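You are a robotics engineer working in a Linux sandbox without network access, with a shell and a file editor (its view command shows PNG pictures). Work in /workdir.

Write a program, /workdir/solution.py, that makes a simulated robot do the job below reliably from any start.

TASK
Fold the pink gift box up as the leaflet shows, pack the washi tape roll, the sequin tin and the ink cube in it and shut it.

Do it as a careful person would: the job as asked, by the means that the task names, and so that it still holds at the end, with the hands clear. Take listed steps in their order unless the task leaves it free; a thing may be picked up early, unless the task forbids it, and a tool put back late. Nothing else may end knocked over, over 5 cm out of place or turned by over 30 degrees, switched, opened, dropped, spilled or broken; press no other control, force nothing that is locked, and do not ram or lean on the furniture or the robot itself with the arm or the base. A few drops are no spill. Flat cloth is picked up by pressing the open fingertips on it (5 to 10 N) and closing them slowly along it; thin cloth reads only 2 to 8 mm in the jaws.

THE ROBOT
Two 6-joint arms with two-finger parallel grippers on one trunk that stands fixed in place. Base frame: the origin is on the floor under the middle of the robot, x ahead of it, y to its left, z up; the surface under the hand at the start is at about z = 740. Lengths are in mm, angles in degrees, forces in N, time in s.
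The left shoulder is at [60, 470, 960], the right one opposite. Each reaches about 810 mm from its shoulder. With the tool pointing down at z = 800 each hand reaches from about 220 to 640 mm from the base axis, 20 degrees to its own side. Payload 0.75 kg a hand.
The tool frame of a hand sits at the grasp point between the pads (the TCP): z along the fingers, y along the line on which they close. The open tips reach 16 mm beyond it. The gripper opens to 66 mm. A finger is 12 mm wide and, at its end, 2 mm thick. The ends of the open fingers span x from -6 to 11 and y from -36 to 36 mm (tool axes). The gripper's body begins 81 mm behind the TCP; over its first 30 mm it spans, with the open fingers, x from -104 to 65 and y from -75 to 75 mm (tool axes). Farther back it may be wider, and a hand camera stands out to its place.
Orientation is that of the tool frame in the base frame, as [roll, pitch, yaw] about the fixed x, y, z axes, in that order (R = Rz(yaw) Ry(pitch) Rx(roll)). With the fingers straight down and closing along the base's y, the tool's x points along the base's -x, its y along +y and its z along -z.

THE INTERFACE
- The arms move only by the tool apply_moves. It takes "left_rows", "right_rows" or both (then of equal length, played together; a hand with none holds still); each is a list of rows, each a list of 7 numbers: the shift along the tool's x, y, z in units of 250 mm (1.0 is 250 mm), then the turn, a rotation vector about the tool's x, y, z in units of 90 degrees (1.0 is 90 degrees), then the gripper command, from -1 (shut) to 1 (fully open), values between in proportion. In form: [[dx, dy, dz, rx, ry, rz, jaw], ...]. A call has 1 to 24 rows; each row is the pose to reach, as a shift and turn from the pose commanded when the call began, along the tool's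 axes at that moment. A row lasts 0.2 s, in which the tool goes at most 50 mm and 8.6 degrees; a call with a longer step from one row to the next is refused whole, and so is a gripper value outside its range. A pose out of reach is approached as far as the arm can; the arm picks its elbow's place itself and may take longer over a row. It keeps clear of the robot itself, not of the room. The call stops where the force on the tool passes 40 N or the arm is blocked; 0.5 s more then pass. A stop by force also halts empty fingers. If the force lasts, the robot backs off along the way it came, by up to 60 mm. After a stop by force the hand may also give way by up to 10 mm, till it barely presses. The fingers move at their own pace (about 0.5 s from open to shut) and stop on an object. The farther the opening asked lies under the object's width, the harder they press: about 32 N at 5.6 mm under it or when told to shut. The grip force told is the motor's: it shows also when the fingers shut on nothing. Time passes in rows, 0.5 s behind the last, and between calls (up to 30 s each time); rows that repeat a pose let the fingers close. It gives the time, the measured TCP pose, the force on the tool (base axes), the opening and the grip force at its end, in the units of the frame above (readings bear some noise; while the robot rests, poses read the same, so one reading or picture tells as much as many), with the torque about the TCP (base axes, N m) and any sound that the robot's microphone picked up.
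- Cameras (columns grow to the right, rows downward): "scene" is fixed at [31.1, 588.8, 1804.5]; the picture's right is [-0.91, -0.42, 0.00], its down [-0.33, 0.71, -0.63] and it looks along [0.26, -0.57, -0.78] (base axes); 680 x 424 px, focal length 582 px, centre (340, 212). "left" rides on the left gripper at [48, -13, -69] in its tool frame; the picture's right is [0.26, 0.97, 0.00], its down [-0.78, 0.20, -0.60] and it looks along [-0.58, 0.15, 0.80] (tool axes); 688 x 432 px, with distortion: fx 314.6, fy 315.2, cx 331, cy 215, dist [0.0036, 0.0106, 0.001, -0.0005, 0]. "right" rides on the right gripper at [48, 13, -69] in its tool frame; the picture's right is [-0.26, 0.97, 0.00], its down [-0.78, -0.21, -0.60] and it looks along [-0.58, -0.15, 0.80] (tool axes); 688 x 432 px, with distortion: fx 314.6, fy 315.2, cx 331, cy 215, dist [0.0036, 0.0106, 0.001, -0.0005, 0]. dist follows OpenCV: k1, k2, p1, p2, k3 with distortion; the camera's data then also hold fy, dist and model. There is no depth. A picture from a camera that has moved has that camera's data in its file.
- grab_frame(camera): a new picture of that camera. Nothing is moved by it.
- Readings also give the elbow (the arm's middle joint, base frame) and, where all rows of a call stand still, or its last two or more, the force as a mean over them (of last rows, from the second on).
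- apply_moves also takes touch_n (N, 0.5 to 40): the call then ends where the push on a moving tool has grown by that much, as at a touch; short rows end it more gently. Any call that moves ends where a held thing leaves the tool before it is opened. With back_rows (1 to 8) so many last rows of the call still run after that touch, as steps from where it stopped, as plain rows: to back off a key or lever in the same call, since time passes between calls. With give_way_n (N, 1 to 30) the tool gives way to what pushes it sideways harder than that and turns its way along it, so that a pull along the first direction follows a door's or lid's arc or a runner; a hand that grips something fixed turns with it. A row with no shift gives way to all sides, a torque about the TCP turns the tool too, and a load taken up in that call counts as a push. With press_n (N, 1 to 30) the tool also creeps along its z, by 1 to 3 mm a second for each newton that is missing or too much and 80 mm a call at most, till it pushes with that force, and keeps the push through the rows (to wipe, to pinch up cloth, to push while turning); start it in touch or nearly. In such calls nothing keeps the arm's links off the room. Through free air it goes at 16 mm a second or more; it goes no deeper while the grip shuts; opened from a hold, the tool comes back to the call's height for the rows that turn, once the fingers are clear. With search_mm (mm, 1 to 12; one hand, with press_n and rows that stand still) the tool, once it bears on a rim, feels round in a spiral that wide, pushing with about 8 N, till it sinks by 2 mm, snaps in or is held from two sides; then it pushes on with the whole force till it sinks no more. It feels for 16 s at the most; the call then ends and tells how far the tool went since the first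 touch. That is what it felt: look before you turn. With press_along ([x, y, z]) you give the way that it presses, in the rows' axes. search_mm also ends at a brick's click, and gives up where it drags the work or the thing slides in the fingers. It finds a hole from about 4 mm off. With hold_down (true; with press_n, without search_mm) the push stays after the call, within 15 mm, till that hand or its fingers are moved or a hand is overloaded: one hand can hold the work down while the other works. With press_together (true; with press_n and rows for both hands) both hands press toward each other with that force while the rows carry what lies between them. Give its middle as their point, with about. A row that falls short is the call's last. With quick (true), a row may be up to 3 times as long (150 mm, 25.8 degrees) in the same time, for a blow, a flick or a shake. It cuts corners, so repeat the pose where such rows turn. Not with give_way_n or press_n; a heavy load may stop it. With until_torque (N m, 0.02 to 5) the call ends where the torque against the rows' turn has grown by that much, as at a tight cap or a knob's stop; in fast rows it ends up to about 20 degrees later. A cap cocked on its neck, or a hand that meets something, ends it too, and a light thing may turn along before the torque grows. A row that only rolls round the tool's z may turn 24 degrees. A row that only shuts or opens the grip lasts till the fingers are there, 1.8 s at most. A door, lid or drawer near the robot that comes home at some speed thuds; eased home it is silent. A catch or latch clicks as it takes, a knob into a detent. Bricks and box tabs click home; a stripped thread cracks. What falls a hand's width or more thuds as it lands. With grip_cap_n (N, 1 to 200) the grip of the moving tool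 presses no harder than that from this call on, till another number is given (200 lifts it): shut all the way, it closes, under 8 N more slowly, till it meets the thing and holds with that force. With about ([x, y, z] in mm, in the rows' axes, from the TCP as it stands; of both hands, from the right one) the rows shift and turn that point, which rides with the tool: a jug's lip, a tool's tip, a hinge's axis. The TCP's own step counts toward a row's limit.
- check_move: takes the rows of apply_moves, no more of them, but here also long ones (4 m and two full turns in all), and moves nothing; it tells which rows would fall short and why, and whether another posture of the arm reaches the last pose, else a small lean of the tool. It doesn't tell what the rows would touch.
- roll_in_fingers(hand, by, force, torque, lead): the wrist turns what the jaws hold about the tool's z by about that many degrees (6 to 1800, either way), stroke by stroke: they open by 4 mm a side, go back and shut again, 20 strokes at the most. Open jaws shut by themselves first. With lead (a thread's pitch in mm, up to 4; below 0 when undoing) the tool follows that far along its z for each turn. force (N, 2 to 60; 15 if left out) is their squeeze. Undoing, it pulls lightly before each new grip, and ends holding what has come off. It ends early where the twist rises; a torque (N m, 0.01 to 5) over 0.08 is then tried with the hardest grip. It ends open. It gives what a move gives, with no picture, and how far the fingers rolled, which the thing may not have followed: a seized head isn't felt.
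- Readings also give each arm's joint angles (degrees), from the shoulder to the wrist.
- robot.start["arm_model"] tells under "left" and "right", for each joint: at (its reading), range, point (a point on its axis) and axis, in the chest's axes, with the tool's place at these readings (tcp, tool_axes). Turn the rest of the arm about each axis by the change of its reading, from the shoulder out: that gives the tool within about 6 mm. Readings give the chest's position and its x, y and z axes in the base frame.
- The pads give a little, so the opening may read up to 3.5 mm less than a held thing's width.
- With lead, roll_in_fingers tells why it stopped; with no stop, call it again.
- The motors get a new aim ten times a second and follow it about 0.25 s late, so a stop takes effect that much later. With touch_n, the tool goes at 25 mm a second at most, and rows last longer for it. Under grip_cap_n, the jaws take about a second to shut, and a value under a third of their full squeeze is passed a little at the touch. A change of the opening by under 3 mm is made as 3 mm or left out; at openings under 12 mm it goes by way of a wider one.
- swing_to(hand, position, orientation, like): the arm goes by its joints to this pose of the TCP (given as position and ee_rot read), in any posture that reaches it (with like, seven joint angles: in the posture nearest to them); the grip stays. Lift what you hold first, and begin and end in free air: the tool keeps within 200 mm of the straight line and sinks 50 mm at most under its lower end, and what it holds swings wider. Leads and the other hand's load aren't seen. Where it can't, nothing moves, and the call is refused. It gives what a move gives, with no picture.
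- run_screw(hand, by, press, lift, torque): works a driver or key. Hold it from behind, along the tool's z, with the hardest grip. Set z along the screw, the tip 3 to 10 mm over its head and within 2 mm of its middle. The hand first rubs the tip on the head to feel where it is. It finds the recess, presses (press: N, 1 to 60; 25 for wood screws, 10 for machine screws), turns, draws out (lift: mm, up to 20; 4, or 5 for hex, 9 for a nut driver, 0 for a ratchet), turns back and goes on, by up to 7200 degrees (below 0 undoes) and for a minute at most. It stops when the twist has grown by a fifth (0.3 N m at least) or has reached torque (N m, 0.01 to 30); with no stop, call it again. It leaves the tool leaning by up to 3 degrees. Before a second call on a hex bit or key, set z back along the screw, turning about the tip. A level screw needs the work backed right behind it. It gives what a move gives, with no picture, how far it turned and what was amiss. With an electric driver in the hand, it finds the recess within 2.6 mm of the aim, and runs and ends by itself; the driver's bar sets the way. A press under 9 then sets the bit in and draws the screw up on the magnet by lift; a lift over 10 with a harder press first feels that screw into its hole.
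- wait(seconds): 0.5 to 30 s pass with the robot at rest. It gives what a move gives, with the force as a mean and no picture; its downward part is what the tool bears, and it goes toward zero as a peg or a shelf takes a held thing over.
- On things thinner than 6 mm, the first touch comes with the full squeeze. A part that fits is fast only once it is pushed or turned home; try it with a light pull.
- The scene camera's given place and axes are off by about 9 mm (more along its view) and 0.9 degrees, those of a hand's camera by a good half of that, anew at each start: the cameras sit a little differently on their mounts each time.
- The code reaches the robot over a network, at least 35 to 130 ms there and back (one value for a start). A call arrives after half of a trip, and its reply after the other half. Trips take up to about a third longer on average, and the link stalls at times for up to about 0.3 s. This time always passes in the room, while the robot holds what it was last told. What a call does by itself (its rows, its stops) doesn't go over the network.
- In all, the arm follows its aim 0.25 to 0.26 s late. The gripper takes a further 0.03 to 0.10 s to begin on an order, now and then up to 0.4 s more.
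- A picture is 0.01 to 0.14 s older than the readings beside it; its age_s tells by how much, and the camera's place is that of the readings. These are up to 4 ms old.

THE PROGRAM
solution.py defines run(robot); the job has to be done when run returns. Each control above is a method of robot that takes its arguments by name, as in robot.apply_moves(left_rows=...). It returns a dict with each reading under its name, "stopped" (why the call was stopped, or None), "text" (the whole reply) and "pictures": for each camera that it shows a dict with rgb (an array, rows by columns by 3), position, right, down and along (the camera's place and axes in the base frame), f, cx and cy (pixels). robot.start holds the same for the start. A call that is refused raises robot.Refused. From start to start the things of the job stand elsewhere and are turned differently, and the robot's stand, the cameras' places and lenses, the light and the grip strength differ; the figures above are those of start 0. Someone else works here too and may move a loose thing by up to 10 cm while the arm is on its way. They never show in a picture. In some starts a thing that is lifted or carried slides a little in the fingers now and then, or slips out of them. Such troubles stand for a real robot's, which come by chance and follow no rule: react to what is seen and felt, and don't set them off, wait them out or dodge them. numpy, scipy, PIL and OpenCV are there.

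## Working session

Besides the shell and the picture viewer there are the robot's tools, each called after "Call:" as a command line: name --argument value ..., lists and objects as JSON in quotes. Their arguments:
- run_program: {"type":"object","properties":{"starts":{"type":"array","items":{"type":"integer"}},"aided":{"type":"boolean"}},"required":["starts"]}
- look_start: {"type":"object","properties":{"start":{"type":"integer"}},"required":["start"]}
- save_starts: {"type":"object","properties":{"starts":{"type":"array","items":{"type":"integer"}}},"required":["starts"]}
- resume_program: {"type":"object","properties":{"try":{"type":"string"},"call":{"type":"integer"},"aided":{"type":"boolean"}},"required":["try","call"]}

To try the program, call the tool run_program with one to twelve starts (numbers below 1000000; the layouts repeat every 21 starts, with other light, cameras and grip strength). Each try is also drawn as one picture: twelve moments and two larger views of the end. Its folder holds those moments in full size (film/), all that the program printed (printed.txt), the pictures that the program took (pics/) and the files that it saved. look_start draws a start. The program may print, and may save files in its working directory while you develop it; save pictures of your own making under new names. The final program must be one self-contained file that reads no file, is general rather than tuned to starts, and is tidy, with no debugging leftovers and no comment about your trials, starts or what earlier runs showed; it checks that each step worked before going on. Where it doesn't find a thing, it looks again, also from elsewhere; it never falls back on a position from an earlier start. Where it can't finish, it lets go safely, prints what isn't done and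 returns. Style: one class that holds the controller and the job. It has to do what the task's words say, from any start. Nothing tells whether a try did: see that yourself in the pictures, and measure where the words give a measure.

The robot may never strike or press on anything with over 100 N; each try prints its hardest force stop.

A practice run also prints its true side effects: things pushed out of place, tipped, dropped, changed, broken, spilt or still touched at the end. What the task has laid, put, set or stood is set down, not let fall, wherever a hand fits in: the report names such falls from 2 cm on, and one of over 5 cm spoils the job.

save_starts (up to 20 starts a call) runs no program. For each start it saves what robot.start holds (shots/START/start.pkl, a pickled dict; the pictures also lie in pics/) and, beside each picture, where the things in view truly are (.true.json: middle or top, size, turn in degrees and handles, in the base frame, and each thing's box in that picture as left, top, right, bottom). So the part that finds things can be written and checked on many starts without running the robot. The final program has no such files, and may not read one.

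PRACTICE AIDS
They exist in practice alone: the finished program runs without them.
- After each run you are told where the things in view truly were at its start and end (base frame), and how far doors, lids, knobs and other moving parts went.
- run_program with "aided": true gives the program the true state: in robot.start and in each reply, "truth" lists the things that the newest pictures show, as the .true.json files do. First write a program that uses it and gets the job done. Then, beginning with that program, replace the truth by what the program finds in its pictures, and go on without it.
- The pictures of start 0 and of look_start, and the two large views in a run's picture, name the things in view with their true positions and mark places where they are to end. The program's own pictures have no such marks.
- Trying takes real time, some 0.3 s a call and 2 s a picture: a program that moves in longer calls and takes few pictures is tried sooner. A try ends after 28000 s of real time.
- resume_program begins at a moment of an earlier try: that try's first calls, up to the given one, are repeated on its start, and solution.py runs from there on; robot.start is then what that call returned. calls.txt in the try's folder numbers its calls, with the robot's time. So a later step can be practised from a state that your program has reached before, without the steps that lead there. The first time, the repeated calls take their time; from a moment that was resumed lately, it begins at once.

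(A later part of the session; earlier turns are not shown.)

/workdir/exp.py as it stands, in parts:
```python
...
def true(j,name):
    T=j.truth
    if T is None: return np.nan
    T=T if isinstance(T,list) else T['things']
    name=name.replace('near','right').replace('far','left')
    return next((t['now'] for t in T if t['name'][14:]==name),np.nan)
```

```bash
cd /workdir; cat geo.py
```

```text
import cv2
import numpy as np
from scipy.ndimage import map_coordinates
from scipy.optimize import least_squares
from scipy.spatial.transform import Rotation

HANDS = ("left", "right")
X, Y, Z = np.eye(3)
TABLE_Z = 740.0

# ---------------------------------------------------------------- poses


def unit(v):
    v = np.asarray(v, float)
    return v / np.maximum(np.linalg.norm(v, axis=-1, keepdims=True), 1e-9)


def rot(axis, degrees=None):
    """Rotation about an axis, or by a rotation vector in degrees."""
    v = np.asarray(axis, float) * (1.0 if degrees is None else degrees)
    return cv2.Rodrigues(np.radians(v))[0]


def rotvec(R):
    return Rotation.from_matrix(R).as_rotvec(degrees=True)


def pose(p=(0, 0, 0), R=np.eye(3)):
    T = np.eye(4)
    T[:3, :3], T[:3, 3] = R, p
    return T


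def inv(T):
    return pose(-T[:3, :3].T @ T[:3, 3], T[:3, :3].T)


def apply(T, points):
    return np.asarray(points, float) @ T[:3, :3].T + T[:3, 3]


def turn_about(point, axis, degrees):
    R = rot(axis, degrees)
    return pose(point - R @ point, R)


def shifted(T, shift):
    return pose(shift) @ T


def blend(A, B, u):
    R = A[:3, :3] @ rot(rotvec(A[:3, :3].T @ B[:3, :3]) * u)
    return pose(A[:3, 3] + (B[:3, 3] - A[:3, 3]) * u, R)


def gap(A, B):
    """Distance and angle between two poses."""
    return (np.linalg.norm(A[:3, 3] - B[:3, 3]),
            np.linalg.norm(rotvec(A[:3, :3].T @ B[:3, :3])))


def on_table(x, y, yaw):
    return pose((x, y, TABLE_Z), rot(Z, yaw))


def aim(heading, lean, roll=0.0):
    """Fingers down, leaned towards a heading; at roll 0 the camera trails."""
    return rot(Z, heading) @ rot(Y, -lean) @ np.diag([-1.0, 1, -1]) @ rot(Z, roll)


# ---------------------------------------------------------------- arms

JOINTS = [0, 1, 3, 4, 5, 6]


def arm_chain(start, hand):
    model = start["arm_model"][hand]
    chest = pose(start["chest position"], np.array(start["chest axes"]).T)
    tool = Rotation.from_matrix(np.array(model["tool_axes"]).T).as_matrix()
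    limits = np.array(model["range"])[JOINTS] + [3, -3]
    limits[2, 0] = 19.0
    return dict(at=np.array(model["at"])[JOINTS], limits=limits,
                points=apply(chest, np.array(model["point"])[JOINTS]),
                axes=unit(np.array(model["axis"])[JOINTS] @ chest[:3, :3].T),
                tool=chest @ pose(model["tcp"], tool))


def forward(chain, q):
    """The tool's pose and its Jacobian (mm and rad, per rad) at joint angles q."""
    T, points, axes = np.eye(4), [], []
    for point, axis, angle in zip(chain["points"], chain["axes"], q - chain["at"]):
        points.append(apply(T, point))
        axes.append(T[:3, :3] @ axis)
        T = T @ turn_about(point, axis, angle)
    T = T @ chain["tool"]
    return T, np.vstack([np.cross(axes, T[:3, 3] - points).T, np.transpose(axes)])


def inverse(chain, goal, q):
    """Joint angles near q for a tool pose, and by how much they miss it."""
    weight = np.array([1, 1, 1, 200, 200, 200.0])
    for _ in range(60):
        T, J = forward(chain, q)
        error = np.r_[goal[:3, 3] - T[:3, 3],
                      np.radians(rotvec(goal[:3, :3] @ T[:3, :3].T))] * weight
        if np.linalg.norm(error) < 0.02:
            break
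        J = J * weight[:, None]
        step = np.degrees(np.linalg.solve(J.T @ J + 9 * np.eye(6), J.T @ error))
        q = np.clip(q + step * min(1, 15 / np.abs(step).max()), *chain["limits"].T)
    return q, np.linalg.norm(error)


# ---------------------------------------------------------------- the box
# Box frame: origin on the table under the middle of the floor, y towards the
# front wall, x towards the far side wall.

CARD = 3.0


def both_halves(half):
    return half + [(-x, y) for x, y in half[::-1]]


def box_panels():
    """name: (parent, point on the crease, crease axis, flat outline)."""
    panels = {
        "floor": (None, None, None, both_halves([(81.5, -71.5), (81.5, 71.5)])),
        "front": ("floor", (0, 71.5), X, both_halves([(81.5, 71.5), (81.5, 116.8)])),
        "rim": ("front", (0, 116.8), X, both_halves([(79, 116.8), (79, 123.3)])),
        "inner": ("rim", (0, 123.3), X, both_halves(
            [(79, 123.3), (76.7, 166.3), (64, 166.3), (62, 168.8), (28, 168.8), (26, 166.3)])),
        "back": ("floor", (0, -71.5), -X, both_halves([(81.5, -116.6), (81.5, -71.5)])),
        "lid": ("back", (0, -116.6), -X, both_halves([(77.8, -249.8), (77.8, -116.6)])),
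        "flap": ("lid", (0, -249.8), -X, both_halves([(60, -285), (72, -249.8)])),
    }
    for side, s in (("far", 1), ("near", -1)):
        for name, parent, point, axis, outline in (
            ("side", "floor", (81.5, 0), -s * Y,
             [(81.5, -68.2), (126.6, -68.2), (126.6, 68.2), (81.5, 68.2)]),
            ("front ear", side + " side", (0, 68.2), X,
             [(84.5, 68.2), (124.6, 68.2), (124.6, 106.8), (115.6, 126.8), (84.5, 126.8)]),
            ("back ear", side + " side", (0, -68.2), -X,
             [(84.5, -120), (114.5, -120), (124.6, -101), (124.6, -68.2), (84.5, -68.2)]),
            ("wing", "lid", (77.1, 0), -s * Y,
             [(77.1, -241), (114, -227), (114, -163), (108, -148), (99, -135), (87, -125),
              (77.1, -122)]),
        ):
            panels[side + " " + name] = (parent, (s * point[0], point[1]), axis,
                                         [(s * x, y) for x, y in outline][::s])
    return panels


PANELS = box_panels()
FLAT = dict.fromkeys(list(PANELS)[1:], 0.0)


def panel_poses(angles):
    """For each panel, the map from the flat blank into the folded box frame."""
    poses = {"floor": np.eye(4)}
    for name, (parent, point, axis, _) in PANELS.items():
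        if parent:
            poses[name] = poses[parent] @ turn_about(np.r_[point, CARD / 2], axis, angles[name])
    return poses


def within(outline, points, margin=0.0):
    """Which 2-d points lie in an anticlockwise convex outline, grown by a margin."""
    a = np.asarray(outline, float)
    d = unit(np.roll(a, -1, 0) - a)
    out = np.c_[d[:, 1], -d[:, 0]]
    return (points @ out.T - (a * out).sum(1) <= margin).all(-1)


HULLS = {name: cv2.convexHull(np.float32(p[3]))[:, 0].astype(float) for name, p in PANELS.items()}


def outline_samples(step=3.0):
    """Per panel: points on its rim, the rim's direction, and which lie on a crease."""
    samples = {}
    for name, (_, _, _, outline) in PANELS.items():
        kin = [n for n, p in PANELS.items() if p[0] == name or n == PANELS[name][0]]
        points, along = [], []
        for a, b in zip(np.array(outline, float), np.roll(outline, -1, 0)):
            length = np.linalg.norm(b - a)
            for u in np.arange(2.5, length - 2, step):
                points.append(a + (b - a) * u / length)
                along.append((b - a) / length)
        points, along = np.array(points), np.array(along)
        beyond = points + np.c_[along[:, 1], -along[:, 0]]
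        crease = np.any([within(HULLS[n], beyond) for n in kin], 0)
        samples[name] = (np.c_[points, np.full(len(points), CARD / 2)],
                         np.c_[along, np.zeros(len(points))], crease)
    return samples


RIMS = outline_samples()


def first_hit(poses, eye, targets, skip=None):
    """Where the rays from an eye first meet card; 1 is at the target, inf nowhere."""
    nearest = np.full(len(targets), np.inf)
    for name, T in poses.items():
        if name == skip:
            continue
        back = inv(T)
        origin = apply(back, eye)
        rays = apply(back, targets) - origin
        rise = np.where(np.abs(rays[:, 2]) < 1e-6, 1e-6, rays[:, 2])
        for height in (0.0, CARD):
            u = (height - origin[2]) / rise
            hit = (u > 0) & within(HULLS[name], origin[:2] + u[:, None] * rays[:, :2])
            nearest = np.where(hit, np.minimum(nearest, u), nearest)
    return nearest


# ---------------------------------------------------------------- pictures

MOUNT = {
    "left": pose((47.7, -12.5, -70.2), np.transpose(
        [(.2556, .9668, .0005), (-.7757, .2056, -.5967), (-.5770, .1521, .8025)])),
    "right": pose((47.7, 12.7, -69.0), np.transpose(
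        [(-.2571, .9664, 0), (-.7757, -.2063, -.5964), (-.5764, -.1533, .8027)])),
}


def project(lens, local):
    depth = np.maximum(local[..., 2], 1e-3)
    x, y = np.clip(local[..., 0] / depth, -4, 4), np.clip(local[..., 1] / depth, -4, 4)
    k1, k2, p1, p2, _ = lens.get("dist", np.zeros(5))
    r = x * x + y * y
    grow = 1 + k1 * r + k2 * r * r
    u = x * grow + 2 * p1 * x * y + p2 * (r + 2 * x * x)
    v = y * grow + 2 * p2 * x * y + p1 * (r + 2 * y * y)
    return np.stack([lens["f"] * u + lens["cx"], lens.get("fy", lens["f"]) * v + lens["cy"]], -1)


def sample(image, pixels):
    return map_coordinates(image, [pixels[..., 1], pixels[..., 0]], order=1, cval=np.nan)


def analyse(picture):
    """A picture with its brightness (1 is the table) and its pinkness (1 is the card)."""
    rgb = cv2.GaussianBlur(picture["rgb"].astype(np.float32), (0, 0), 0.7)
    logs = np.log(rgb + 12)
    level = rgb.mean(2)
    magenta = logs[..., 0] + logs[..., 2] - 2 * logs[..., 1]
    white = np.percentile(level, 92)
    light = rgb.max(2) / white
    view = dict(picture, light=light, grey=logs.mean(2), logs=logs)
    view["pink"] = (magenta - min(np.percentile(magenta[light > 0.6], 15), 0.05)) / 0.4
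    return view


def step_edges(image, pixels, normals, reach):
    """Along each normal: where the image falls most steeply, and by how much."""
    s = np.arange(-reach - 1.5, reach + 1.6, 0.5)
    profile = sample(image, pixels[:, None] + normals[:, None] * s[None, :, None])
    fall = np.nan_to_num(profile[:, :-6] - profile[:, 6:])
    near = 1 - 0.25 * (s[3:-3] / reach) ** 2
    k = np.clip((fall * near).argmax(1), 1, fall.shape[1] - 2)
    a, b, c = (fall[np.arange(len(k)), k + i] for i in (-1, 0, 1))
    offset = s[k + 3] + 0.25 * np.clip((a - c) / np.minimum(a - 2 * b + c, -1e-9), -2, 2)
    return pixels + normals * offset[:, None], b


def image_normals(lens, local, along, outward):
    pixels = project(lens, local)
    tangent = unit(project(lens, local + 0.2 * along) - pixels)
    normals = np.c_[tangent[:, 1], -tangent[:, 0]]
    side = ((project(lens, local + 0.2 * outward) - pixels) * normals).sum(1)
    return pixels, normals * np.where(side < 0, -1, 1)[:, None]


def card_edges(view, camera, angles, reach, names=PANELS):
    """Match the card's outline, seen from a camera pose in the box frame.

    Gives (panel, flat points, pixels, normals) for each panel with matches.
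    """
    poses, to_camera, matches = panel_poses(angles), inv(camera), []
    for name in names:
        points, along, crease = RIMS[name]
        eye = apply(inv(poses[name]), camera[:3, 3])
        out = np.cross(along, Z)
        rays = points - eye
        side = unit(np.cross(along, rays))
        side *= np.where((side * out).sum(1) < 0, -1, 1)[:, None]
        points = points + np.where(crease[:, None], side, Z * np.sign(side[:, 2:])) * CARD / 2
        placed = apply(poses[name], points)
        spread = (reach + 2) * np.linalg.norm(rays, axis=1, keepdims=True) / view["f"]
        clear = np.ones(len(points), bool)
        for away in (0.8, spread):
            clear &= np.isinf(first_hit(poses, camera[:3, 3], apply(poses[name], points + side * away)))
        T = to_camera @ poses[name]
        local = apply(to_camera, placed)
        clear &= local[:, 2] > 25
        if not clear.any():
            continue
        pixels, normals = image_normals(view, local[clear], along[clear] @ T[:3, :3].T,
                                        side[clear] @ T[:3, :3].T)
        found, fall = step_edges(view["pink"], pixels, normals, reach)
        inner, outer = found - 3 * normals, found + 3 * normals
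        good = ((fall > 0.25) & (sample(view["pink"], inner) > 0.5)
                & (sample(view["pink"], outer) < 0.5)
                & (sample(view["light"], inner) > 0.4) & (sample(view["light"], outer) > 0.4))
        if good.any():
            matches.append((name, points[clear][good], found[good], normals[good]))
    return matches


def edge_errors(view, camera, poses, matches):
    to_camera = inv(camera)
    errors = [((project(view, apply(to_camera @ poses[name], points)) - found) * normals).sum(1)
              for name, points, found, normals in matches]
    return np.concatenate(errors + [[]])


def softened(errors, scale):
    """Errors reshaped so that least squares on them ignores outliers."""
    return np.sign(errors) * np.sqrt(np.log1p((errors / scale) ** 2))


def finger_outline(opening):
    """Points, directions and outward normals of the fingers' outline near the tips."""
    points, along, outward = [], [], []
    for s in (-1, 1):
        y = s * (opening / 2 + 0.3)
        for u in np.arange(2.0, 24, 2):
            points += [(-2 - 0.19 * u, y, 16.3 - u), (8.1 + 0.21 * u, y + s * (1.3 + 0.43 * u), 16.3 - u)]
            along += [(-0.19, 0, -1), (0.21, s * 0.43, -1)]
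            outward += [-X, X]
        for x in np.linspace(0, 6, 8):
            points.append((x, y, 16.3))
            along.append(X)
            outward.append(Z)
    return np.array(points), np.array(along), np.array(outward)


def nudged(T, change):
    """A pose shifted and turned in place by a 6-vector (mm, degrees)."""
    return pose(T[:3, 3] + change[:3], rot(change[3:6]) @ T[:3, :3])


def table_view(view, camera, layer, height, cell, corner=(150, -480), size=(600, 880)):
    """A layer of a picture mapped onto a level grid (rows x, columns y); NaN if unseen."""
    x, y = (c + np.arange(0, n, cell) for c, n in zip(corner, size))
    grid = np.stack(np.broadcast_arrays(x[:, None], y[None], TABLE_Z + height), -1)
    local = apply(inv(camera), grid)
    return np.where(local[..., 2] > 25, sample(layer, project(view, local)), np.nan), x, y


def find_blank(views):
    """Rough place (x, y, yaw) of the flat blank in (view, camera) pairs, and the match."""
    cell, votes = 4.0, 0.0
    for view, camera in views:
        layer = np.where(view["light"] > 0.4, np.where(view["pink"] > 0.5, 1.0, -1.0), 0.0)
        grid, xs, ys = table_view(view, camera, layer, CARD, cell)
        votes = votes + np.nan_to_num(grid)
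    votes = np.float32(np.clip(votes, -1, 1))
    half, best = 85, (-np.inf, None)
    for yaw in np.arange(-60, 60.1, 1.5):
        shape = np.zeros((2 * half + 1, 2 * half + 1), np.float32)
        for hull in HULLS.values():
            corners = (hull @ rot(Z, yaw)[:2, :2].T)[:, ::-1] / cell + half
            cv2.fillConvexPoly(shape, np.int32(corners * 16), 1.0, shift=4)
        kernel = 2 * shape - cv2.dilate(shape, np.ones((13, 13)))
        score = cv2.filter2D(votes, -1, kernel, borderType=cv2.BORDER_CONSTANT) / np.abs(kernel).sum()
        i, j = np.unravel_index(score.argmax(), score.shape)
        if score[i, j] > best[0]:
            best = (score[i, j], np.array([xs[i], ys[j], yaw]))
    return best[1], best[0]


def finger_at(R, point, side=0.0):
    """The tool pose that puts a fingertip, so far off the tool's middle, at a point."""
    return pose(np.asarray(point, float) - R @ (3, side, 16.3), R)
```

```bash
cd /workdir; cat core.py; cat exp.py; cat dry.py; cat solution.py
```

```text
from collections import namedtuple
from geo import *

STICTION = np.array([0.13, 0.8, 0.45, 0.2, 0.2, 0.2])
STIFFNESS = np.array([90, 265, 227, 25, 37, 20.0])
SIGN = {"left": 1, "right": -1}


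Stop = namedtuple("Stop", "pose load jaw", defaults=((), None))


class Failed(Exception):
    """A step of the job that could not be done."""


class Job:
    def __init__(self, robot):
        self.robot = robot
        self.chain = {h: arm_chain(robot.start, h) for h in HANDS}
        self.offset = {h: np.zeros(6) for h in HANDS}
        self.mount = dict(MOUNT)
        self.jaw = {h: robot.start[h + "_opening"] for h in HANDS}
        self.lead = {h: np.zeros(6) for h in HANDS}
        self.load = {h: np.zeros(6) for h in HANDS}
        self.q, self.aimed, self.order = {}, {}, {}
        self.read(robot.start)
        for hand in HANDS:
            self.anchor(hand)
        self.box, self.angles = None, dict(FLAT)

    # ------------------------------------------------------------ moving

    def read(self, reply):
        self.reply = reply
        for hand in HANDS:
            R = Rotation.from_euler("xyz", reply[hand + "_ee_rot"], degrees=True).as_matrix()
            told = np.array(reply[hand + "_joint angles"])[JOINTS]
            q, miss = inverse(self.chain[hand], pose(reply[hand + "_position"], R), told)
            self.q[hand] = q if miss < 1 and np.abs(q - told).max() < 1 else told

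    def anchor(self, hand):
        """Take the arm to be resting freely where it is read."""
        self.aimed[hand] = self.q[hand].copy()
        self.order[hand] = self.q[hand] + self.lead[hand]

    def tool(self, hand, q=None):
        q = self.q[hand] if q is None else q
        return forward(self.chain[hand], q + self.offset[hand])[0]

    def joints_for(self, hand, goal, near=None):
        near = self.aimed[hand] if near is None else near
        q, miss = inverse(self.chain[hand], goal, near + self.offset[hand])
        return q - self.offset[hand], miss

    def posture(self, hand, *path):
        """Joint angles for the first pose of a path from which the rest follows most easily."""
        now, best = self.aimed[hand], (np.inf, None)
        q, miss = self.joints_for(hand, path[0], np.array([55, 30, 70, 0, 40, 0.0]))
        for flip in (0, 180, -180):
            for turn in (0, 360, -360):
                start = q * [1, 1, 1, 1, -1 if flip else 1, 1] + [0, 0, 0, flip, 0, turn - flip]
                if np.abs(start).max() > 200:
                    continue
                start, miss = self.joints_for(hand, path[0], start)
                cost, last = 0.3 * np.abs(start - now).sum() + abs(start[3]), start
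                for a, b in zip(path, path[1:]):
                    for u in np.linspace(0, 1, int(gap(a, b)[1] / 8) + 3)[1:]:
                        following, off = self.joints_for(hand, blend(a, b, u), last)
                        cost, miss = cost + np.abs(following - last).sum(), max(miss, off)
                        last = following
                if miss < 3 and cost < best[0]:
                    best = (cost, start)
        if best[1] is None:
            raise Failed(f"the {hand} hand cannot reach {path[0][:3, 3].round()}")
        return best[1]

    def plan(self, hand, path, speed):
        """Joint angles a row apart along a path, with the leads for friction and push.

        A path holds tool poses, pairs of a pose and the force to exert there, or
        joint angles to swing to.
        """
        q, lead, load, jaw = self.aimed[hand], self.lead[hand], self.load[hand], self.jaw[hand]
        steps = []
        for goal, force, opening in (p if isinstance(p, Stop) else Stop(*p) if isinstance(p, tuple) else Stop(p) for p in path):
            force, opening = np.r_[force, np.zeros(6)][:6], jaw if opening is None else opening
            first, here, swing = q, self.tool(hand, q), goal.ndim == 1
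            u, stride = 0.0, 1.0
            while u < 1:
                v = min(1.0, u + stride)
                following, miss = ((first + (goal - first) * v, 0) if swing else
                                   self.joints_for(hand, blend(here, goal, v), q))
                distance, angle = gap(self.tool(hand, q), self.tool(hand, following))
                excess = max(distance / (0.2 * speed), angle / min(6.5, 0.08 * speed),
                             np.abs(following - q).max() / 10, abs(opening - jaw) * (v - u) / 16,
                             np.linalg.norm((force - load)[:3]) * (v - u) / 4)
                if excess > 1 and v - u > 0.004:
                    stride = (v - u) / min(excess * 1.05, 4)
                    continue
                if miss > 8 or excess > 1.2:
                    raise Failed(f"the {hand} hand cannot reach {goal[:3, 3].round()}")
                lead = np.clip(lead + 12 * (following - q), -STICTION, STICTION)
                q, u, now = following, v, load + (force - load) * v
                torque = now @ forward(self.chain[hand], q)[1] / 1000
                steps.append((q, lead, np.degrees(torque / STIFFNESS), now, jaw + (opening - jaw) * v))
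                stride *= min(2, 0.95 / max(excess, 0.1))
            load, jaw = force, opening
        return steps

    def move(self, speed=140, jaw=None, free=True, rest=1, options=None, **paths):
        """Take one or both hands along their paths; true unless something stopped them."""
        self.jaw.update(jaw or {})
        plans = {hand: self.plan(hand, path, speed) for hand, path in paths.items()}
        count = max(map(len, plans.values())) + rest
        for first in range(0, count, 24):
            rows = {}
            for hand, plan in plans.items():
                base = inv(forward(self.chain[hand], self.order[hand])[0])
                rows[hand + "_rows"] = []
                for i in range(first, min(count, first + 24)):
                    q, lead, strain, self.load[hand], self.jaw[hand] = plan[min(i, len(plan) - 1)]
                    step = base @ forward(self.chain[hand], q + lead + strain)[0]
                    rows[hand + "_rows"].append(
                        [*step[:3, 3] / 250, *rotvec(step[:3, :3]) / 90,
                         float(np.clip(self.jaw[hand] / 33 - 1, -1, 1))])
                self.aimed[hand], self.lead[hand], self.order[hand] = q, lead, q + lead + strain
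            self.read(self.robot.apply_moves(**rows, **(options or {})))
            stopped = self.reply["stopped"] or "out of reach" in self.reply["text"]
            if stopped:
                break
        for hand in plans:
            if stopped:
                self.lead[hand], self.load[hand] = np.zeros(6), np.zeros(6)
            if stopped or (free and not self.load[hand].any()):
                self.anchor(hand)
        return not stopped

    def settle(self, hand, goal, within=0.8):
        """Bring a free hand accurately to a pose."""
        for _ in range(4):
            distance, angle = gap(self.tool(hand), goal)
            if distance < within and angle < 1:
                break
            self.move(**{hand: [goal]})

    # ------------------------------------------------------------ seeing

    def look(self, hand):
        view = analyse(self.robot.grab_frame(camera=hand)["pictures"][hand])
        view.update(hand=hand, q=self.q.get(hand), opening=self.reply.get(hand + "_opening"))
        return view

    def camera(self, view):
        hand = view.get("hand")
        if hand in HANDS:
            return self.tool(hand, view["q"]) @ self.mount[hand]
        return pose(view["position"], np.transpose([view["right"], view["down"], view["along"]]))

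    def viewpoint(self, hand, target, R, distance):
        """The tool pose that shows a target in the clear part of the picture."""
        sight = unit([-0.36, 0.1 * SIGN[hand], 0.93])
        return pose(target - R @ (MOUNT[hand][:3, 3] + distance * sight), R)

    def fit_mount(self, hand, views):
        """Place the camera on the hand from the outline of the open fingers."""
        grey = np.max([v["light"] for v in views], 0)
        points, along, outward = finger_outline(np.median([v["opening"] for v in views]))
        shift = np.zeros(3)
        for reach in (40, 25, 12, 6, 3):
            T = inv(shifted(MOUNT[hand], shift))
            pixels, normals = image_normals(views[0], apply(T, points), along @ T[:3, :3].T,
                                            outward @ T[:3, :3].T)
            found, rise = step_edges(-np.minimum(grey, 0.7), pixels, normals, reach)
            good = rise > 0.12

            def errors(mount):
                offsets = project(views[0], apply(inv(mount), points)) - found
                return (offsets * normals).sum(1)[good]

            shift = least_squares(lambda s: np.r_[softened(
                errors(shifted(MOUNT[hand], s)), reach / 4), s / 10], shift).x
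        return shift, errors

    def calibrate(self, views, place):
        """Fit joint offsets, camera mounts and the blank's place to pictures of it."""
        fingers, x = {}, np.r_[np.zeros(24), place]
        for k, hand in enumerate(HANDS):
            x[12 * k + 6:12 * k + 9], fingers[hand] = self.fit_mount(
                hand, [v for v in views if v["hand"] == hand])
        spread = np.tile([0.7, 0.7, 0.7, 2.5, 2.5, 2.5, 5, 5, 5, 0.5, 0.5, 0.5], 2)
        poses = panel_poses(FLAT)

        def adopt(x):
            for k, hand in enumerate(HANDS):
                self.offset[hand] = x[12 * k:12 * k + 6]
                self.mount[hand] = nudged(MOUNT[hand], x[12 * k + 6:12 * k + 12])
            self.box = on_table(*x[24:])

        def errors(x):
            adopt(x)
            seen = [softened(edge_errors(v, inv(self.box) @ self.camera(v), poses, m), scale) / 2
                    for v, m in zip(views, matches)]
            return np.concatenate(seen + [softened(fingers[h](self.mount[h]), 0.5) for h in HANDS]
                                  + [x[:24] / spread])

        adopt(x)
        matches = [self.lock_on(view)[1] for view in views]
        for scale in (8, 2, 0.7, 0.7):
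            x = least_squares(errors, x, max_nfev=8).x
            adopt(x)
            if scale < 1:
                matches = [card_edges(v, inv(self.box) @ self.camera(v), FLAT, 4) for v in views]
        return [edge_errors(v, inv(self.box) @ self.camera(v), poses, m) for v, m in zip(views, matches)]

    def lock_on(self, view):
        """Match the flat blank in one picture whose camera is known only roughly."""
        camera = self.camera(view)
        place, score = find_blank([(view, camera)])
        start = inv(on_table(*place)) @ camera
        poses, change = panel_poses(FLAT), np.zeros(6)
        for reach in (20, 12, 8, 4):
            matches = card_edges(view, nudged(start, change), FLAT, reach)
            change = least_squares(lambda c: np.r_[
                softened(edge_errors(view, nudged(start, c), poses, matches), reach / 5),
                c / [5, 5, 5, 1.5, 1.5, 1.5]], change, max_nfev=10).x
        return nudged(start, change), matches

    def survey(self):
        first = [dict(analyse(p), hand=h, q=self.q.get(h)) for h, p in self.robot.start["pictures"].items()]
        place, score = find_blank([(v, self.camera(v)) for v in first])
        box, views = on_table(*place), []
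        for hand in HANDS:
            s, other = SIGN[hand], HANDS[SIGN[hand] > 0]
            self.move(**{other: [pose((330, -s * 290, 980), aim(s * 40, 15))]}, jaw={other: 66})
            for heading, lean, roll, distance, y in ((50, 12, 0, 290, -30), (55, 25, 70, 270, -20),
                                                     (55, 25, -70, 270, -20), (80, 35, 0, 220, -20),
                                                     (25, 20, 20, 200, 0)):
                target = apply(box, (0, y - 45 * (s < 0), 0))
                goal = self.viewpoint(hand, target, aim(-s * heading, lean, s * roll), distance)
                while self.joints_for(hand, goal)[1] > 0.5:
                    goal = shifted(goal, 10 * unit(self.chain[hand]["points"][1] - goal[:3, 3]))
                self.move(**{hand: [goal]}, jaw={hand: 66})
                views.append(self.look(hand))
        return views, place

    def locate(self, views, free=(), reaches=(28, 16, 8, 4, 4)):
        """Fit the box's place, and the angles of the named creases, to pictures."""
        cameras, before = [self.camera(v) for v in views], dict(self.angles)
        first = np.r_[self.box[:2, 3], rotvec(self.box[:3, :3])[2], [before[n] for n in free]]
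        spread = np.r_[30, 30, 10, np.full(len(free), 15)]

        def adopt(x):
            self.box, self.angles = on_table(*x[:3]), {**before, **dict(zip(free, x[3:]))}

        def errors(x):
            adopt(x)
            poses = panel_poses(self.angles)
            return np.concatenate([edge_errors(v, inv(self.box) @ c, poses, m)
                                   for v, c, m in zip(views, cameras, matches)])

        x = first
        for reach in reaches:
            matches = [card_edges(v, inv(self.box) @ c, self.angles, reach) for v, c in zip(views, cameras)]
            x = least_squares(lambda x: np.r_[softened(errors(x), reach / 4), (x - first) / spread],
                              x, max_nfev=8).x
            adopt(x)
        return errors(x), matches

    def lookout(self, hand):
        s = SIGN[hand]
        heading = rotvec(self.box[:3, :3])[2] - s * 62
        return self.viewpoint(hand, apply(self.box, (0, s * 25, 10)), aim(heading, 22), 290)

    def inspect(self, free=()):
        self.move(**{h: [Stop(self.posture(h, self.lookout(h)), jaw=66)] for h in HANDS})
        return self.locate([self.look(h) for h in HANDS], free)

    def slide(self, goal):
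        """Drag the flat blank to a place, with a hand on each end."""
        holds = {"left": finger_at(aim(-70, 25), (0, 100, 2.5)),
                 "right": finger_at(aim(70, 25), (0, -170, 2.5))}
        start = self.box
        self.move(**{h: [shifted(start @ T, 60 * Z), shifted(start @ T, 8 * Z)] for h, T in holds.items()})
        self.move(speed=40, **{h: [Stop(start @ T, -12 * Z)] for h, T in holds.items()})
        ways = {h: (goal @ T - start @ T)[:3, 3] for h, T in holds.items()}
        self.move(speed=50, rest=2, **{h: [Stop(blend(start, goal, u) @ T, 4 * unit(ways[h]) - 12 * Z) for u in (0, .25, .5, .75, 1)]
                               for h, T in holds.items()})
        self.move(speed=60, **{h: [Stop(goal @ T, -12 * Z), goal @ T, shifted(goal @ T, 50 * Z)] for h, T in holds.items()})
        self.box = goal
from core import *
import pickle,time,glob
np.set_printoptions(precision=1,suppress=True,linewidth=200)
class Exp(Job):
    log=[]
    def rel(s,h): return inv(s.box)@s.tool(h)
    def tip(s,h,f=0):
        return apply(s.rel(h),(3,f*s.reply[h+'_opening']/2,16.3))
    def say(s,h,tag="",f=0):
        r=s.reply; C=s.tool(h,s.order[h]); 
        print(f"{tag} t{r['clock']} {h[0]} tip",s.tip(h,f),'cmd-meas',s.box[:3,:3].T@(C[:3,3]-s.tool(h)[:3,3]),'dq',np.round(s.order[h]-s.q[h],2).tolist(),'F',s.box[:3,:3].T@r[h+'_contact_force'],'op',r[h+'_opening'],r['stopped'] or '',[l for l in r['text'].split('\n') if not l.startswith(('left_','right_','chest','clock','left joints','right joints'))] or '')
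    def force(s,h):
        J=forward(s.chain[h],s.q[h])[1]; t=np.radians(s.order[h]-s.q[h]-s.lead[h]*.92)*STIFFNESS*1000
        return s.box[:3,:3].T@np.linalg.lstsq(J[:3,:3].T,t[:3],rcond=None)[0]
    def brief(s,h,tag='',f=0): print(tag,h[0],'tip',s.tip(h,f),'Fest',s.force(h),s.reply['stopped'] or '',end=' ')
    def look(s,h):
        v=Job.look(s,h); s.log.append(dict(view={k:x for k,x in v.items() if k not in('pink','light','grey','logs')},cam=s.camera(v),box=s.box,angles=dict(s.angles),tools={k:s.tool(k) for k in HANDS},jaw={k:s.reply[k+'_opening'] for k in HANDS},truth=s.truth)); return v
    def dump(s): s.note(); pickle.dump(s.log,open('log.pkl','wb')); pickle.dump(STATES,open('states.pkl','wb'))
    def note(s): STATES[s.robot.n]=pickle.dumps({k:v for k,v in s.__dict__.items() if k not in('robot','reply','q')})
    def move(s,*a,**k):
        s.note(); r=Job.move(s,*a,**k); s.note()
        if not r: print('STOP',s.robot.n,s.reply['stopped'],[l for l in s.reply['text'].split('\n') if 'reach' in l])
        return r
    def see(s,tag='',h='left'): s.look(h); s.show(f'#{s.robot.n} {tag}')
    def state(s): return dict(offset=s.offset,mount=s.mount,box=s.box,angles=s.angles,lead=s.lead,order=s.order,aimed=s.aimed,jaw=s.jaw,chain=s.chain,load=s.load)
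    def keep(s,name): pickle.dump(s.state(),open(f'/workdir/st_{name}.pkl','wb')); print('KEEP',name,'call',s.robot.n)
    def setup(s):
        t=time.time(); views,place=s.survey(); E=s.calibrate(views,place)
        print('cal',[(len(e),round(float(np.median(np.abs(e))),2)) for e in E],s.box[:3,3],rotvec(s.box[:3,:3])[2].round(1),s.offset,[ (s.mount[h]-MOUNT[h])[:3,3] for h in HANDS],round(time.time()-t))
    @property
    def truth(s): return s.robot.truth
    def show(s,tag=''):
        T=s.truth
        if T is None: return
        T=T if isinstance(T,list) else T['things']
        print(tag,'TRUTH',[(t['centre'],t['yaw']-180 if t['yaw']>0 else t['yaw']+180,t['tilt']) for t in T if t['name']=='pink gift box'],{t['name'][14:]:t['now'] for t in T if 'now' in t and abs(t['now'])>.4})
class Wrap:
    def __init__(s,r): s.r=r; s.start=r.start; s.Refused=r.Refused; s.n=0; s.truth=r.start.get('truth')
    def __getattr__(s,k):
        f=getattr(s.r,k)
        def g(**a):
            s.n+=1; o=f(**a)
            if o.get('truth') is not None: s.truth=o['truth']
            return o
        return g
def resume(robot,name,call=25,cls=Exp):
    if name=='cal': st=pickle.load(open(f'/workdir/st_{name}.pkl','rb'))
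    else: st=pickle.loads(pickle.load(open(glob.glob(f'/workdir/runs/{name}*/states.pkl')[0],'rb'))[call])
    j=cls.__new__(cls); j.robot=Wrap(robot); j.robot.n=call; j.load={h:np.zeros(6) for h in HANDS}; j.__dict__.update(st); j.load={h:np.r_[j.load[h],0,0,0][:6] for h in HANDS}; j.q={}; j.read(robot.start); return j
STATES={}
def tipped(R,tip,f=0,opening=0):
    """tool pose (box frame) putting finger f's tip at tip"""
    return pose(np.array(tip,float)-R@np.array([3,f*opening/2,16.3]),R)
def along(d,flip):
    """tool axes in flat panel coords: z along d, y = flip*normal"""
    z=unit(np.r_[d,0]); y=flip*Z; return np.transpose([np.cross(y,z),y,z])
def fold(**k):
    return panel_poses({**FLAT,**{n.replace('_',' '):a for n,a in k.items()}})
def corner(R,opening=66):
    """tool coords of the lower finger's lowest tip corner (inner face), and its height when the finger touches the table"""
    f=-np.sign(R[2,1]); x=8 if R[2,0]<0 else -2
    return np.array([x,f*opening/2,16.3]),abs(R[2,1])*1.6
def put(R,c,p): return pose(np.array(p,float)-R@c,R)
def check(j,free=(),tag=''):
    e,m=j.inspect(free); print(tag,'FIT',len(e),'med',np.median(np.abs(e)).round(2),j.box[:2,3],rotvec(j.box[:3,:3])[2].round(1),{n:round(float(j.angles[n]),1) for n in free},end=' '); j.show(f'#{j.robot.n}')
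def true(j,name):
    T=j.truth
    if T is None: return np.nan
    T=T if isinstance(T,list) else T['things']
    name=name.replace('near','right').replace('far','left')
    return next((t['now'] for t in T if t['name'][14:]==name),np.nan)
"""kinematic dry run of solution.py: python dry.py"""
import sys,os; sys.path.insert(0,'/workdir'); os.makedirs('/tmp/dry',exist_ok=True); os.chdir('/tmp/dry')
import exp; from exp import *
import importlib.util
class Fake:
    Refused=RuntimeError
    def __init__(s): s.start={'fake':1}; s.t=0; s.j=None
    def rep(s):
        r=dict(stopped=None,text='',clock=s.t,pictures={})
        for h in HANDS: r.update({h+'_opening':max(s.j.jaw[h],2),h+'_grip_force':0,h+'_contact_force':np.zeros(3)})
        return r
    def apply_moves(s,**k):
        for h in HANDS:
            if h+'_rows' in k:
                R=np.vstack([np.zeros(7),k[h+'_rows']]); 
                for a,b in zip(R,R[1:]):
                    d=np.linalg.norm(a[:3]-b[:3])*250; an=np.linalg.norm(rotvec(rot(a[3:6]*90).T@rot(b[3:6]*90)))
                    if d>50 or an>8.6: print('ROW TOO LONG',h,d,an)
                n=len(R)-1
        s.t+=.2*n+.5; return s.rep()
    def wait(s,seconds): return s.rep()
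F=Fake()
def read(j,r):
    F.j=j; j.reply=F.rep(); j.q={h:j.aimed[h].copy() for h in HANDS}
Job.read=read
def look(j,h): j.robot.n+=1; return None
Exp.look=look
Exp.locate=lambda j,v,free=(),**k:(np.zeros(3),None)
sp=importlib.util.spec_from_file_location('sol','/workdir/solution.py'); m=importlib.util.module_from_spec(sp); sp.loader.exec_module(m)
if len(sys.argv)<2:
    import io,contextlib
    buf=io.StringIO()
    try:
        with contextlib.redirect_stdout(buf): m.run(F)
    finally: print([l for l in buf.getvalue().split('\n') if 'TOO' in l or l.startswith('!')])
else: m.run(F)
print('dry ok',F.t)
import sys; sys.path.insert(0,'/workdir')
from exp import *
def run(robot):
    j=resume(robot,'cal')
    try: go(j)
    finally: j.dump()
def go(j):
    if j.robot.start.get('fake'): j.box=on_table(418,27,-1)
    h='left'
    def say(t): print(t,'tip',j.tip(h),'op',j.reply[h+'_opening'],j.reply[h+'_grip_force'],end=' '); j.see(h='right')
    check(j); j.slide(on_table(416,55,8)); check(j)
    B=j.box; b=B[:3,:3]; s=-1; name='near side'
    R0=aim(-90,0); f=-s*np.sign(R0[0,1])
    def T(a,o=None,z=0):
        A=np.array([s*74,45,2.9+z]); E=np.array([s*(81.5+45*np.cos(np.radians(a))),45,.2+45*np.sin(np.radians(a))+z])
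        d=E-A; R=rot(Y,-s*np.degrees(np.arctan2(d[2],s*d[0])))@R0
        return B@put(R,np.array([3,f*(o or np.linalg.norm(d))/2,16.3]),A)
    def W(a,P=20,o=None,share=1,jaw=None,lift=None):
        t=T(a,o); lift=min(a/2.2,7) if lift is None else lift
        return t,np.r_[-P*Z,share*np.cross(apply(B,(s*74,45,3))-t[:3,3],-P*Z)-s*b@Y*lift*45],jaw
    j.move(left=[(T(0,60,50),(),60),T(0,60,6)])
    j.settle(h,T(0,60,4))
    j.move(left=[W(0,20,60,0),W(0,20,60,.6)],speed=40); say('down')
    j.move(left=[W(0,20,None,.6)],jaw={h:46},rest=6,options=dict(grip_cap_n=15)); say('shut')
    j.move(left=[W(a) for a in (10,20,30)],jaw={h:46},speed=80)
    j.move(left=[W(a) for a in (40,50,60)],jaw={h:41},speed=80,rest=2); say(60)
    if true(j,name)<50: return
    j.move(left=[W(50,15,lift=3),W(40,8,lift=0)],speed=80); say('back')
    j.move(left=[T(40,None,2),(T(40,None,6),(),66),shifted(T(40),60*Z)],speed=100); say('off')
    def G(a,r=22,n=0,flip=1,phi=0):
        return B@fold(near_side=a)[name]@pose((s*(81.5+r+16.3),10,1.5+n),along((-s*np.cos(np.radians(phi)),-np.sin(np.radians(phi))),flip))
    flip=1 if (G(90)[:3,0]@j.tool(h)[:3,0])>0 else -1
    # straddle: edge at 38 deg is 45*sin(38)=27.7 outside the 76 deg plane, 35.5 along it
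    j.move(left=[(G(76,55,-18,flip),(),42),G(76,14,-18,flip)]); say('straddle')
    j.move(left=[(G(76,16,-10,flip),(),16),(G(76,22,0,flip),(),0)],rest=4,speed=50,options=dict(grip_cap_n=200)); say('shut')
    r=22
    if true(j,name)<50: return
    for a,t in ((80,0),(80,5),(100,0),(115,0),(115,5),(125,0)):
        j.move(left=[(G(a,r,0,flip),-3*Z)],speed=120,rest=3); 
        if t: j.robot.wait(seconds=t)
        say((a,t))
        j.move(left=[G(a-28,r,0,flip),(G(a-28,r,0,flip),(),30)],speed=120,rest=2); say('open'); r=10
        j.move(left=[G(a-28,r,0,flip),(G(a-28,r,0,flip),(),0)],rest=4)
```

View /workdir/start0/pics/000_scene.png

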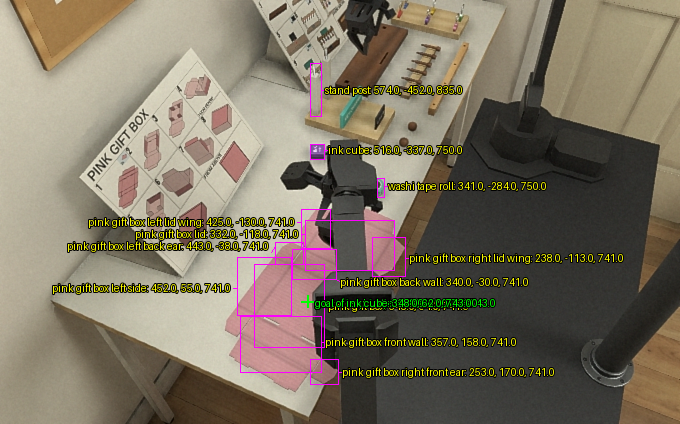

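```bash
cd /workdir; cat sheet.py top.py off.py e022.py; ls runs | tail -5; ls runs/025_start3 runs/025_start3/film; cat runs/025_start3/printed.txt; tail -25 runs/025_start3/calls.txt | cut -c1-200; python - <<'E'
import json
d=json.load(open('start0/pics/000_scene.json')); print(d.keys())
import glob
f=glob.glob('shots/3/**/*.true.json',recursive=True); print(f)
d=json.load(open(f[0])); 
for t in (d if isinstance(d,list) else d['things']): print(t)
E
```

```text
import sys,glob
from PIL import Image,ImageDraw
def sheet(fs,cols=2,scale=1,rot=False,out='/workdir/v/a.png',crop=None):
    ims=[]
    for f in fs:
        m=Image.open(f).convert('RGB') if isinstance(f,str) else Image.fromarray(f)
        if crop: m=m.crop(crop)
        if rot: m=m.rotate(180)
        m=m.resize((int(m.width*scale),int(m.height*scale)),Image.LANCZOS)
        if isinstance(f,str): ImageDraw.Draw(m).text((3,3),f.split('/')[-1],fill=(0,255,0))
        ims.append(m)
    w=max(m.width for m in ims);h=max(m.height for m in ims)
    W=Image.new('RGB',(w*cols,h*((len(ims)+cols-1)//cols)))
    for i,m in enumerate(ims): W.paste(m,((i%cols)*w,(i//cols)*h))
    W.save(out)
if __name__=='__main__':
    sheet(sys.argv[3:],int(sys.argv[1]),float(sys.argv[2]))
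from exp import *
import json
from PIL import Image,ImageDraw
ims=[]
for i in range(20):
    S=pickle.load(open(f'shots/{i}/start.pkl','rb'))
    T={}
    for c in ['scene','left','right']:
        for t in json.load(open(f'shots/{i}/pics/000_{c}.true.json'))['things']: T[t['name']]=t
    p=S['pictures']['scene']; cam=pose(p['position'],np.transpose([p['right'],p['down'],p['along']]))
    L=[table_view(p,cam,p['rgb'][...,k].astype(float),0,3.0,(120,-480),(680,900))[0] for k in range(3)]
    im=Image.fromarray(np.uint8(np.nan_to_num(np.dstack(L)))[::-1,::-1]); d=ImageDraw.Draw(im)
    for x in (200,400,600): d.line([0,(800-x)/3,300,(800-x)/3],fill=(0,0,255))
    for y in (-200,0,200): d.line([(420-y)/3,0,(420-y)/3,230],fill=(0,0,255))
    b=T['pink gift box']; d.text((2,2),f"{i} {b['centre'][:2]} {(b['yaw'])%360-180}",fill=(255,0,0))
    ims.append(np.array(im))
import sheet; sheet.sheet(ims,5)
from exp import *
st=pickle.load(open('/workdir/st_cal.pkl','rb'))
CH=st['chain']
def seed(h,T):
    d=T[:3,3]-200*T[:3,2]-CH[h]['points'][0]
    return d
def ik(h,T,near=None,all=False):
    out=[]
    for q0 in ([near] if near is not None else [np.array([55,30,55,a,b,c],float) for a,b in ((0,60),(70,50),(-70,50),(0,-30)) for c in (0,90,-90)]):
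        q,m=inverse(CH[h],T,q0)
        if m<.5 and not any(np.abs(q-o).max()<2 for o in out): out.append(q)
    return out
if __name__=='__main__':
    for h in HANDS: print(CH[h]['limits'].T,CH[h]['at'],st['aimed'][h]); print(CH[h]['points'],CH[h]['axes'])
    B=st['box']
    for fl in (1,-1):
      for a in (55,80,109):
        R=fold(near_side=a)['near side']@pose((-110,0,1.5),along((1,1),fl))
        print(fl,a,R[2,0].round(2),ik('right',B@R))
import sys; sys.path.insert(0,'/workdir')
from exp import *
def run(robot):
    j=resume(robot,'cal')
    try: go(j)
    finally: j.dump()
def go(j):
    B=j.box; b=B[:3,:3]; h='left'
    j.move(right=[pose((300,-260,900),aim(50,20))])
    R0=aim(-90,0); f=np.sign(R0[0,1])   # finger A is on the +X side
    def T(a,o=None,z=0):
        A=np.array([-74,45,2.9+z]); E=np.array([-81.5-45*np.cos(np.radians(a)),45,.2+45*np.sin(np.radians(a))+z])
        d=E-A; R=rot(Y,np.degrees(np.arctan2(d[2],-d[0])))@R0
        return B@put(R,np.array([3,f*(o or np.linalg.norm(d))/2,16.3]),A)
    def W(a,P=20,o=None,share=1):
        t=T(a,o); lift=min(a/2.2,9)
        A=apply(B,(-74,45,3))
        return t,np.r_[-P*Z,share*np.cross(A-t[:3,3],-P*Z)+b@Y*lift*45]
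    def say(t): print(t,'A',j.tip(h,f),'B',j.tip(h,-f),'op',j.reply[h+'_opening'],j.reply[h+'_grip_force'],'F',j.force(h),end=' '); j.see(h='right')
    q=j.posture(h,T(0,60,60),T(0,60),T(44)); print(q)
    j.move(left=[q,T(0,60,8)],jaw={h:60})
    j.settle(h,T(0,60,4))
    j.move(left=[W(0,20,60,0),W(0,20,60,.6)],speed=40); say('down')
    j.move(left=[W(0,20,None,.6)],jaw={h:46},rest=6,options=dict(grip_cap_n=15)); say('shut')
    for a in (4,10,18,26,34,44):
        j.move(left=[W(a,20)],speed=70); say(a)
        if j.reply[h+'_grip_force']<3: return
    j.move(left=[T(44)],jaw={h:66},rest=3); j.move(left=[shifted(T(44),40*Z)]); say('off')
021_start3
022_start3
023_start3
024_start3
025_start3
runs/025_start3:
calls.txt
film
film.png
log.pkl
pics
printed.txt
solution.py
states.pkl

runs/025_start3/film:
00_46s.png
01_57s.png
02_57s.png
03_63s.png
04_69s.png
05_69s.png
06_74s.png
07_74s.png
08_81s.png
09_87s.png
10_87s.png
11_87s.png
 FIT 441 med 0.22 [422.7  31.1] -1.4 {} #28 TRUTH [([416.0, 35.0, 741.0], -1.0, 0)] {}
STOP 31 stopped in row 4 (right hand): the force on the tool passed its limit at 40 N (the readings are from after the stop); the commanded pose is now the measured one []
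 FIT 440 med 0.19 [422.   51.1] 6.9 {} #35 TRUTH [([415.0, 55.0, 742.0], 7.0, 0)] {}
down tip [-104.3   44.9    1.9] op 59.6 0.0 #42  TRUTH [([415.0, 55.0, 742.0], 7.0, 0)] {}
shut tip [-102.9   45.     1.8] op 51.5 9.8 #44  TRUTH [([412.0, 55.0, 741.0], 7.0, 0)] {}
STOP 46 stopped in row 6 (left hand): the force on the tool passed its limit at 40 N (the readings are from after the stop); the commanded pose is now the measured one []
60 tip [-95.6  42.9  17. ] op 40.0 0.0 #47  TRUTH [([413.0, 54.0, 741.0], 7.0, 0)] {'right side': 19.8, 'back wall': 0.5, 'right lid wing': 0.5}
23 45.6 s apply_moves
24 45.6 s grab_frame
25 57.0 s apply_moves
26 59.5 s apply_moves
27 59.6 s grab_frame
28 59.8 s grab_frame
29 62.7 s apply_moves
30 64.3 s apply_moves
31 65.5 s apply_moves
32 69.0 s apply_moves
33 71.1 s apply_moves
34 71.2 s grab_frame
35 71.3 s grab_frame
36 74.4 s apply_moves
37 75.4 s apply_moves
38 76.4 s apply_moves
39 77.4 s apply_moves
40 78.4 s apply_moves
41 80.6 s apply_moves
42 80.7 s grab_frame
43 82.7 s apply_moves
44 82.8 s grab_frame
45 84.8 s apply_moves
46 86.6 s apply_moves
47 86.7 s grab_frame
dict_keys(['position', 'right', 'down', 'along', 'f', 'cx', 'cy', 'age_s'])
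['shots/3/pics/000_scene.true.json', 'shots/3/pics/000_right.true.json', 'shots/3/pics/000_left.true.json']
{'name': 'pink gift box', 'centre': [416.0, 35.0, 741.0], 'size': [163.0, 143.0, 3.0], 'yaw': 179.0, 'tilt': 0, 'foot_top_z': [740.0, 743.0], 'box': [240, 181, 334, 233]}
{'name': 'washi tape roll', 'centre': [380.0, -333.0, 750.0], 'size': [49.0, 49.0, 20.0], 'yaw': -89.0, 'tilt': 0, 'foot_top_z': [740.0, 760.0], 'box': [360, 287, 386, 313]}
{'name': 'pink gift box inside', 'top': [416.0, 33.0, 743.0], 'size': [136.0, 106.0], 'yaw': 179.0}
{'name': 'sequin tin', 'centre': [453.0, -317.0, 750.0], 'size': [42.0, 42.0, 20.0], 'yaw': -84.0, 'tilt': 0, 'foot_top_z': [740.0, 760.0], 'box': [387, 269, 409, 291]}
{'name': 'ink cube', 'centre': [537.0, -336.0, 750.0], 'size': [35.0, 35.0, 20.0], 'yaw': -82.0, 'tilt': 0, 'foot_top_z': [740.0, 760.0], 'box': [425, 257, 450, 281]}
{'name': 'pink gift box right side', 'centre': [312.0, 37.0, 741.0], 'moves': 'turns', 'axis': [0.02, 1.0, 0.0], 'pivot': [335.0, 37.0, 741.0], 'now': 0.0, 'shut_open': [90.0, 0.0], 'box': [223, 203, 269, 240]}
{'name': 'price board', 'centre': [409.0, -487.0, 777.0], 'size': [60.0, 5.0, 48.0], 'yaw': -90.0, 'tilt': 0, 'foot_top_z': [753.0, 801.0], 'box': [431, 313, 460, 352]}
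{'name': 'ball nut', 'centre': [329.0, -455.0, 752.0], 'size': [26.0, 26.0, 23.0], 'yaw': -90.0, 'tilt': 0, 'foot_top_z': [740.0, 763.0], 'box': [386, 346, 401, 362]}
{'name': 'pink gift box right front ear', 'centre': [314.0, 134.0, 741.0], 'handles': [[319.0, 156.0, 741.0]], 'moves': 'turns', 'axis': [1.0, -0.02, 0.0], 'pivot': [313.0, 105.0, 741.0], 'now': -0.0, 'shut_open': [90.0, 0.0], 'box': [217, 192, 239, 209]}
{'name': 'pink gift box lid flap', 'centre': [411.0, -233.0, 741.0], 'handles': [[411.0, -244.0, 741.0]], 'moves': 'turns', 'axis': [-1.0, 0.02, 0.0], 'pivot': [411.0, -215.0, 741.0], 'now': 0.0, 'shut_open': [90.0, 0.0], 'box': [318, 251, 384, 286]}
{'name': 'pink gift box front wall', 'centre': [418.0, 129.0, 741.0], 'moves': 'turns', 'axis': [1.0, -0.02, 0.0], 'pivot': [418.0, 107.0, 741.0], 'now': -0.0, 'shut_open': [90.0, 0.0], 'box': [231, 173, 301, 202]}
{'name': 'pink gift box right back ear', 'centre': [310.0, -57.0, 741.0], 'handles': [[314.0, -76.0, 741.0]], 'moves': 'turns', 'axis': [-1.0, 0.02, 0.0], 'pivot': [310.0, -31.0, 741.0], 'now': 0.0, 'shut_open': [90.0, 0.0], 'box': [251, 233, 280, 251]}
{'name': 'header sign', 'centre': [489.0, -487.0, 779.0], 'size': [124.0, 10.0, 60.0], 'yaw': -90.0, 'tilt': 0, 'foot_top_z': [749.0, 809.0], 'box': [451, 280, 512, 342]}
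{'name': 'pink gift box wall top', 'centre': [419.0, 155.0, 741.0], 'moves': 'turns', 'axis': [1.0, -0.02, 0.0], 'pivot': [418.0, 152.0, 741.0], 'now': -0.0, 'shut_open': [90.0, 0.0], 'box': [232, 173, 291, 193]}
{'name': 'pink gift box back wall', 'centre': [414.0, -59.0, 741.0], 'moves': 'turns', 'axis': [-1.0, 0.02, 0.0], 'pivot': [415.0, -37.0, 741.0], 'now': -0.0, 'shut_open': [90.0, 0.0], 'box': [270, 209, 345, 244]}
{'name': 'stand post', 'centre': [574.0, -452.0, 835.0], 'size': [18.0, 18.0, 174.0], 'yaw': -90.0, 'tilt': 0, 'foot_top_z': [747.0, 922.0], 'box': [490, 218, 515, 293]}
```

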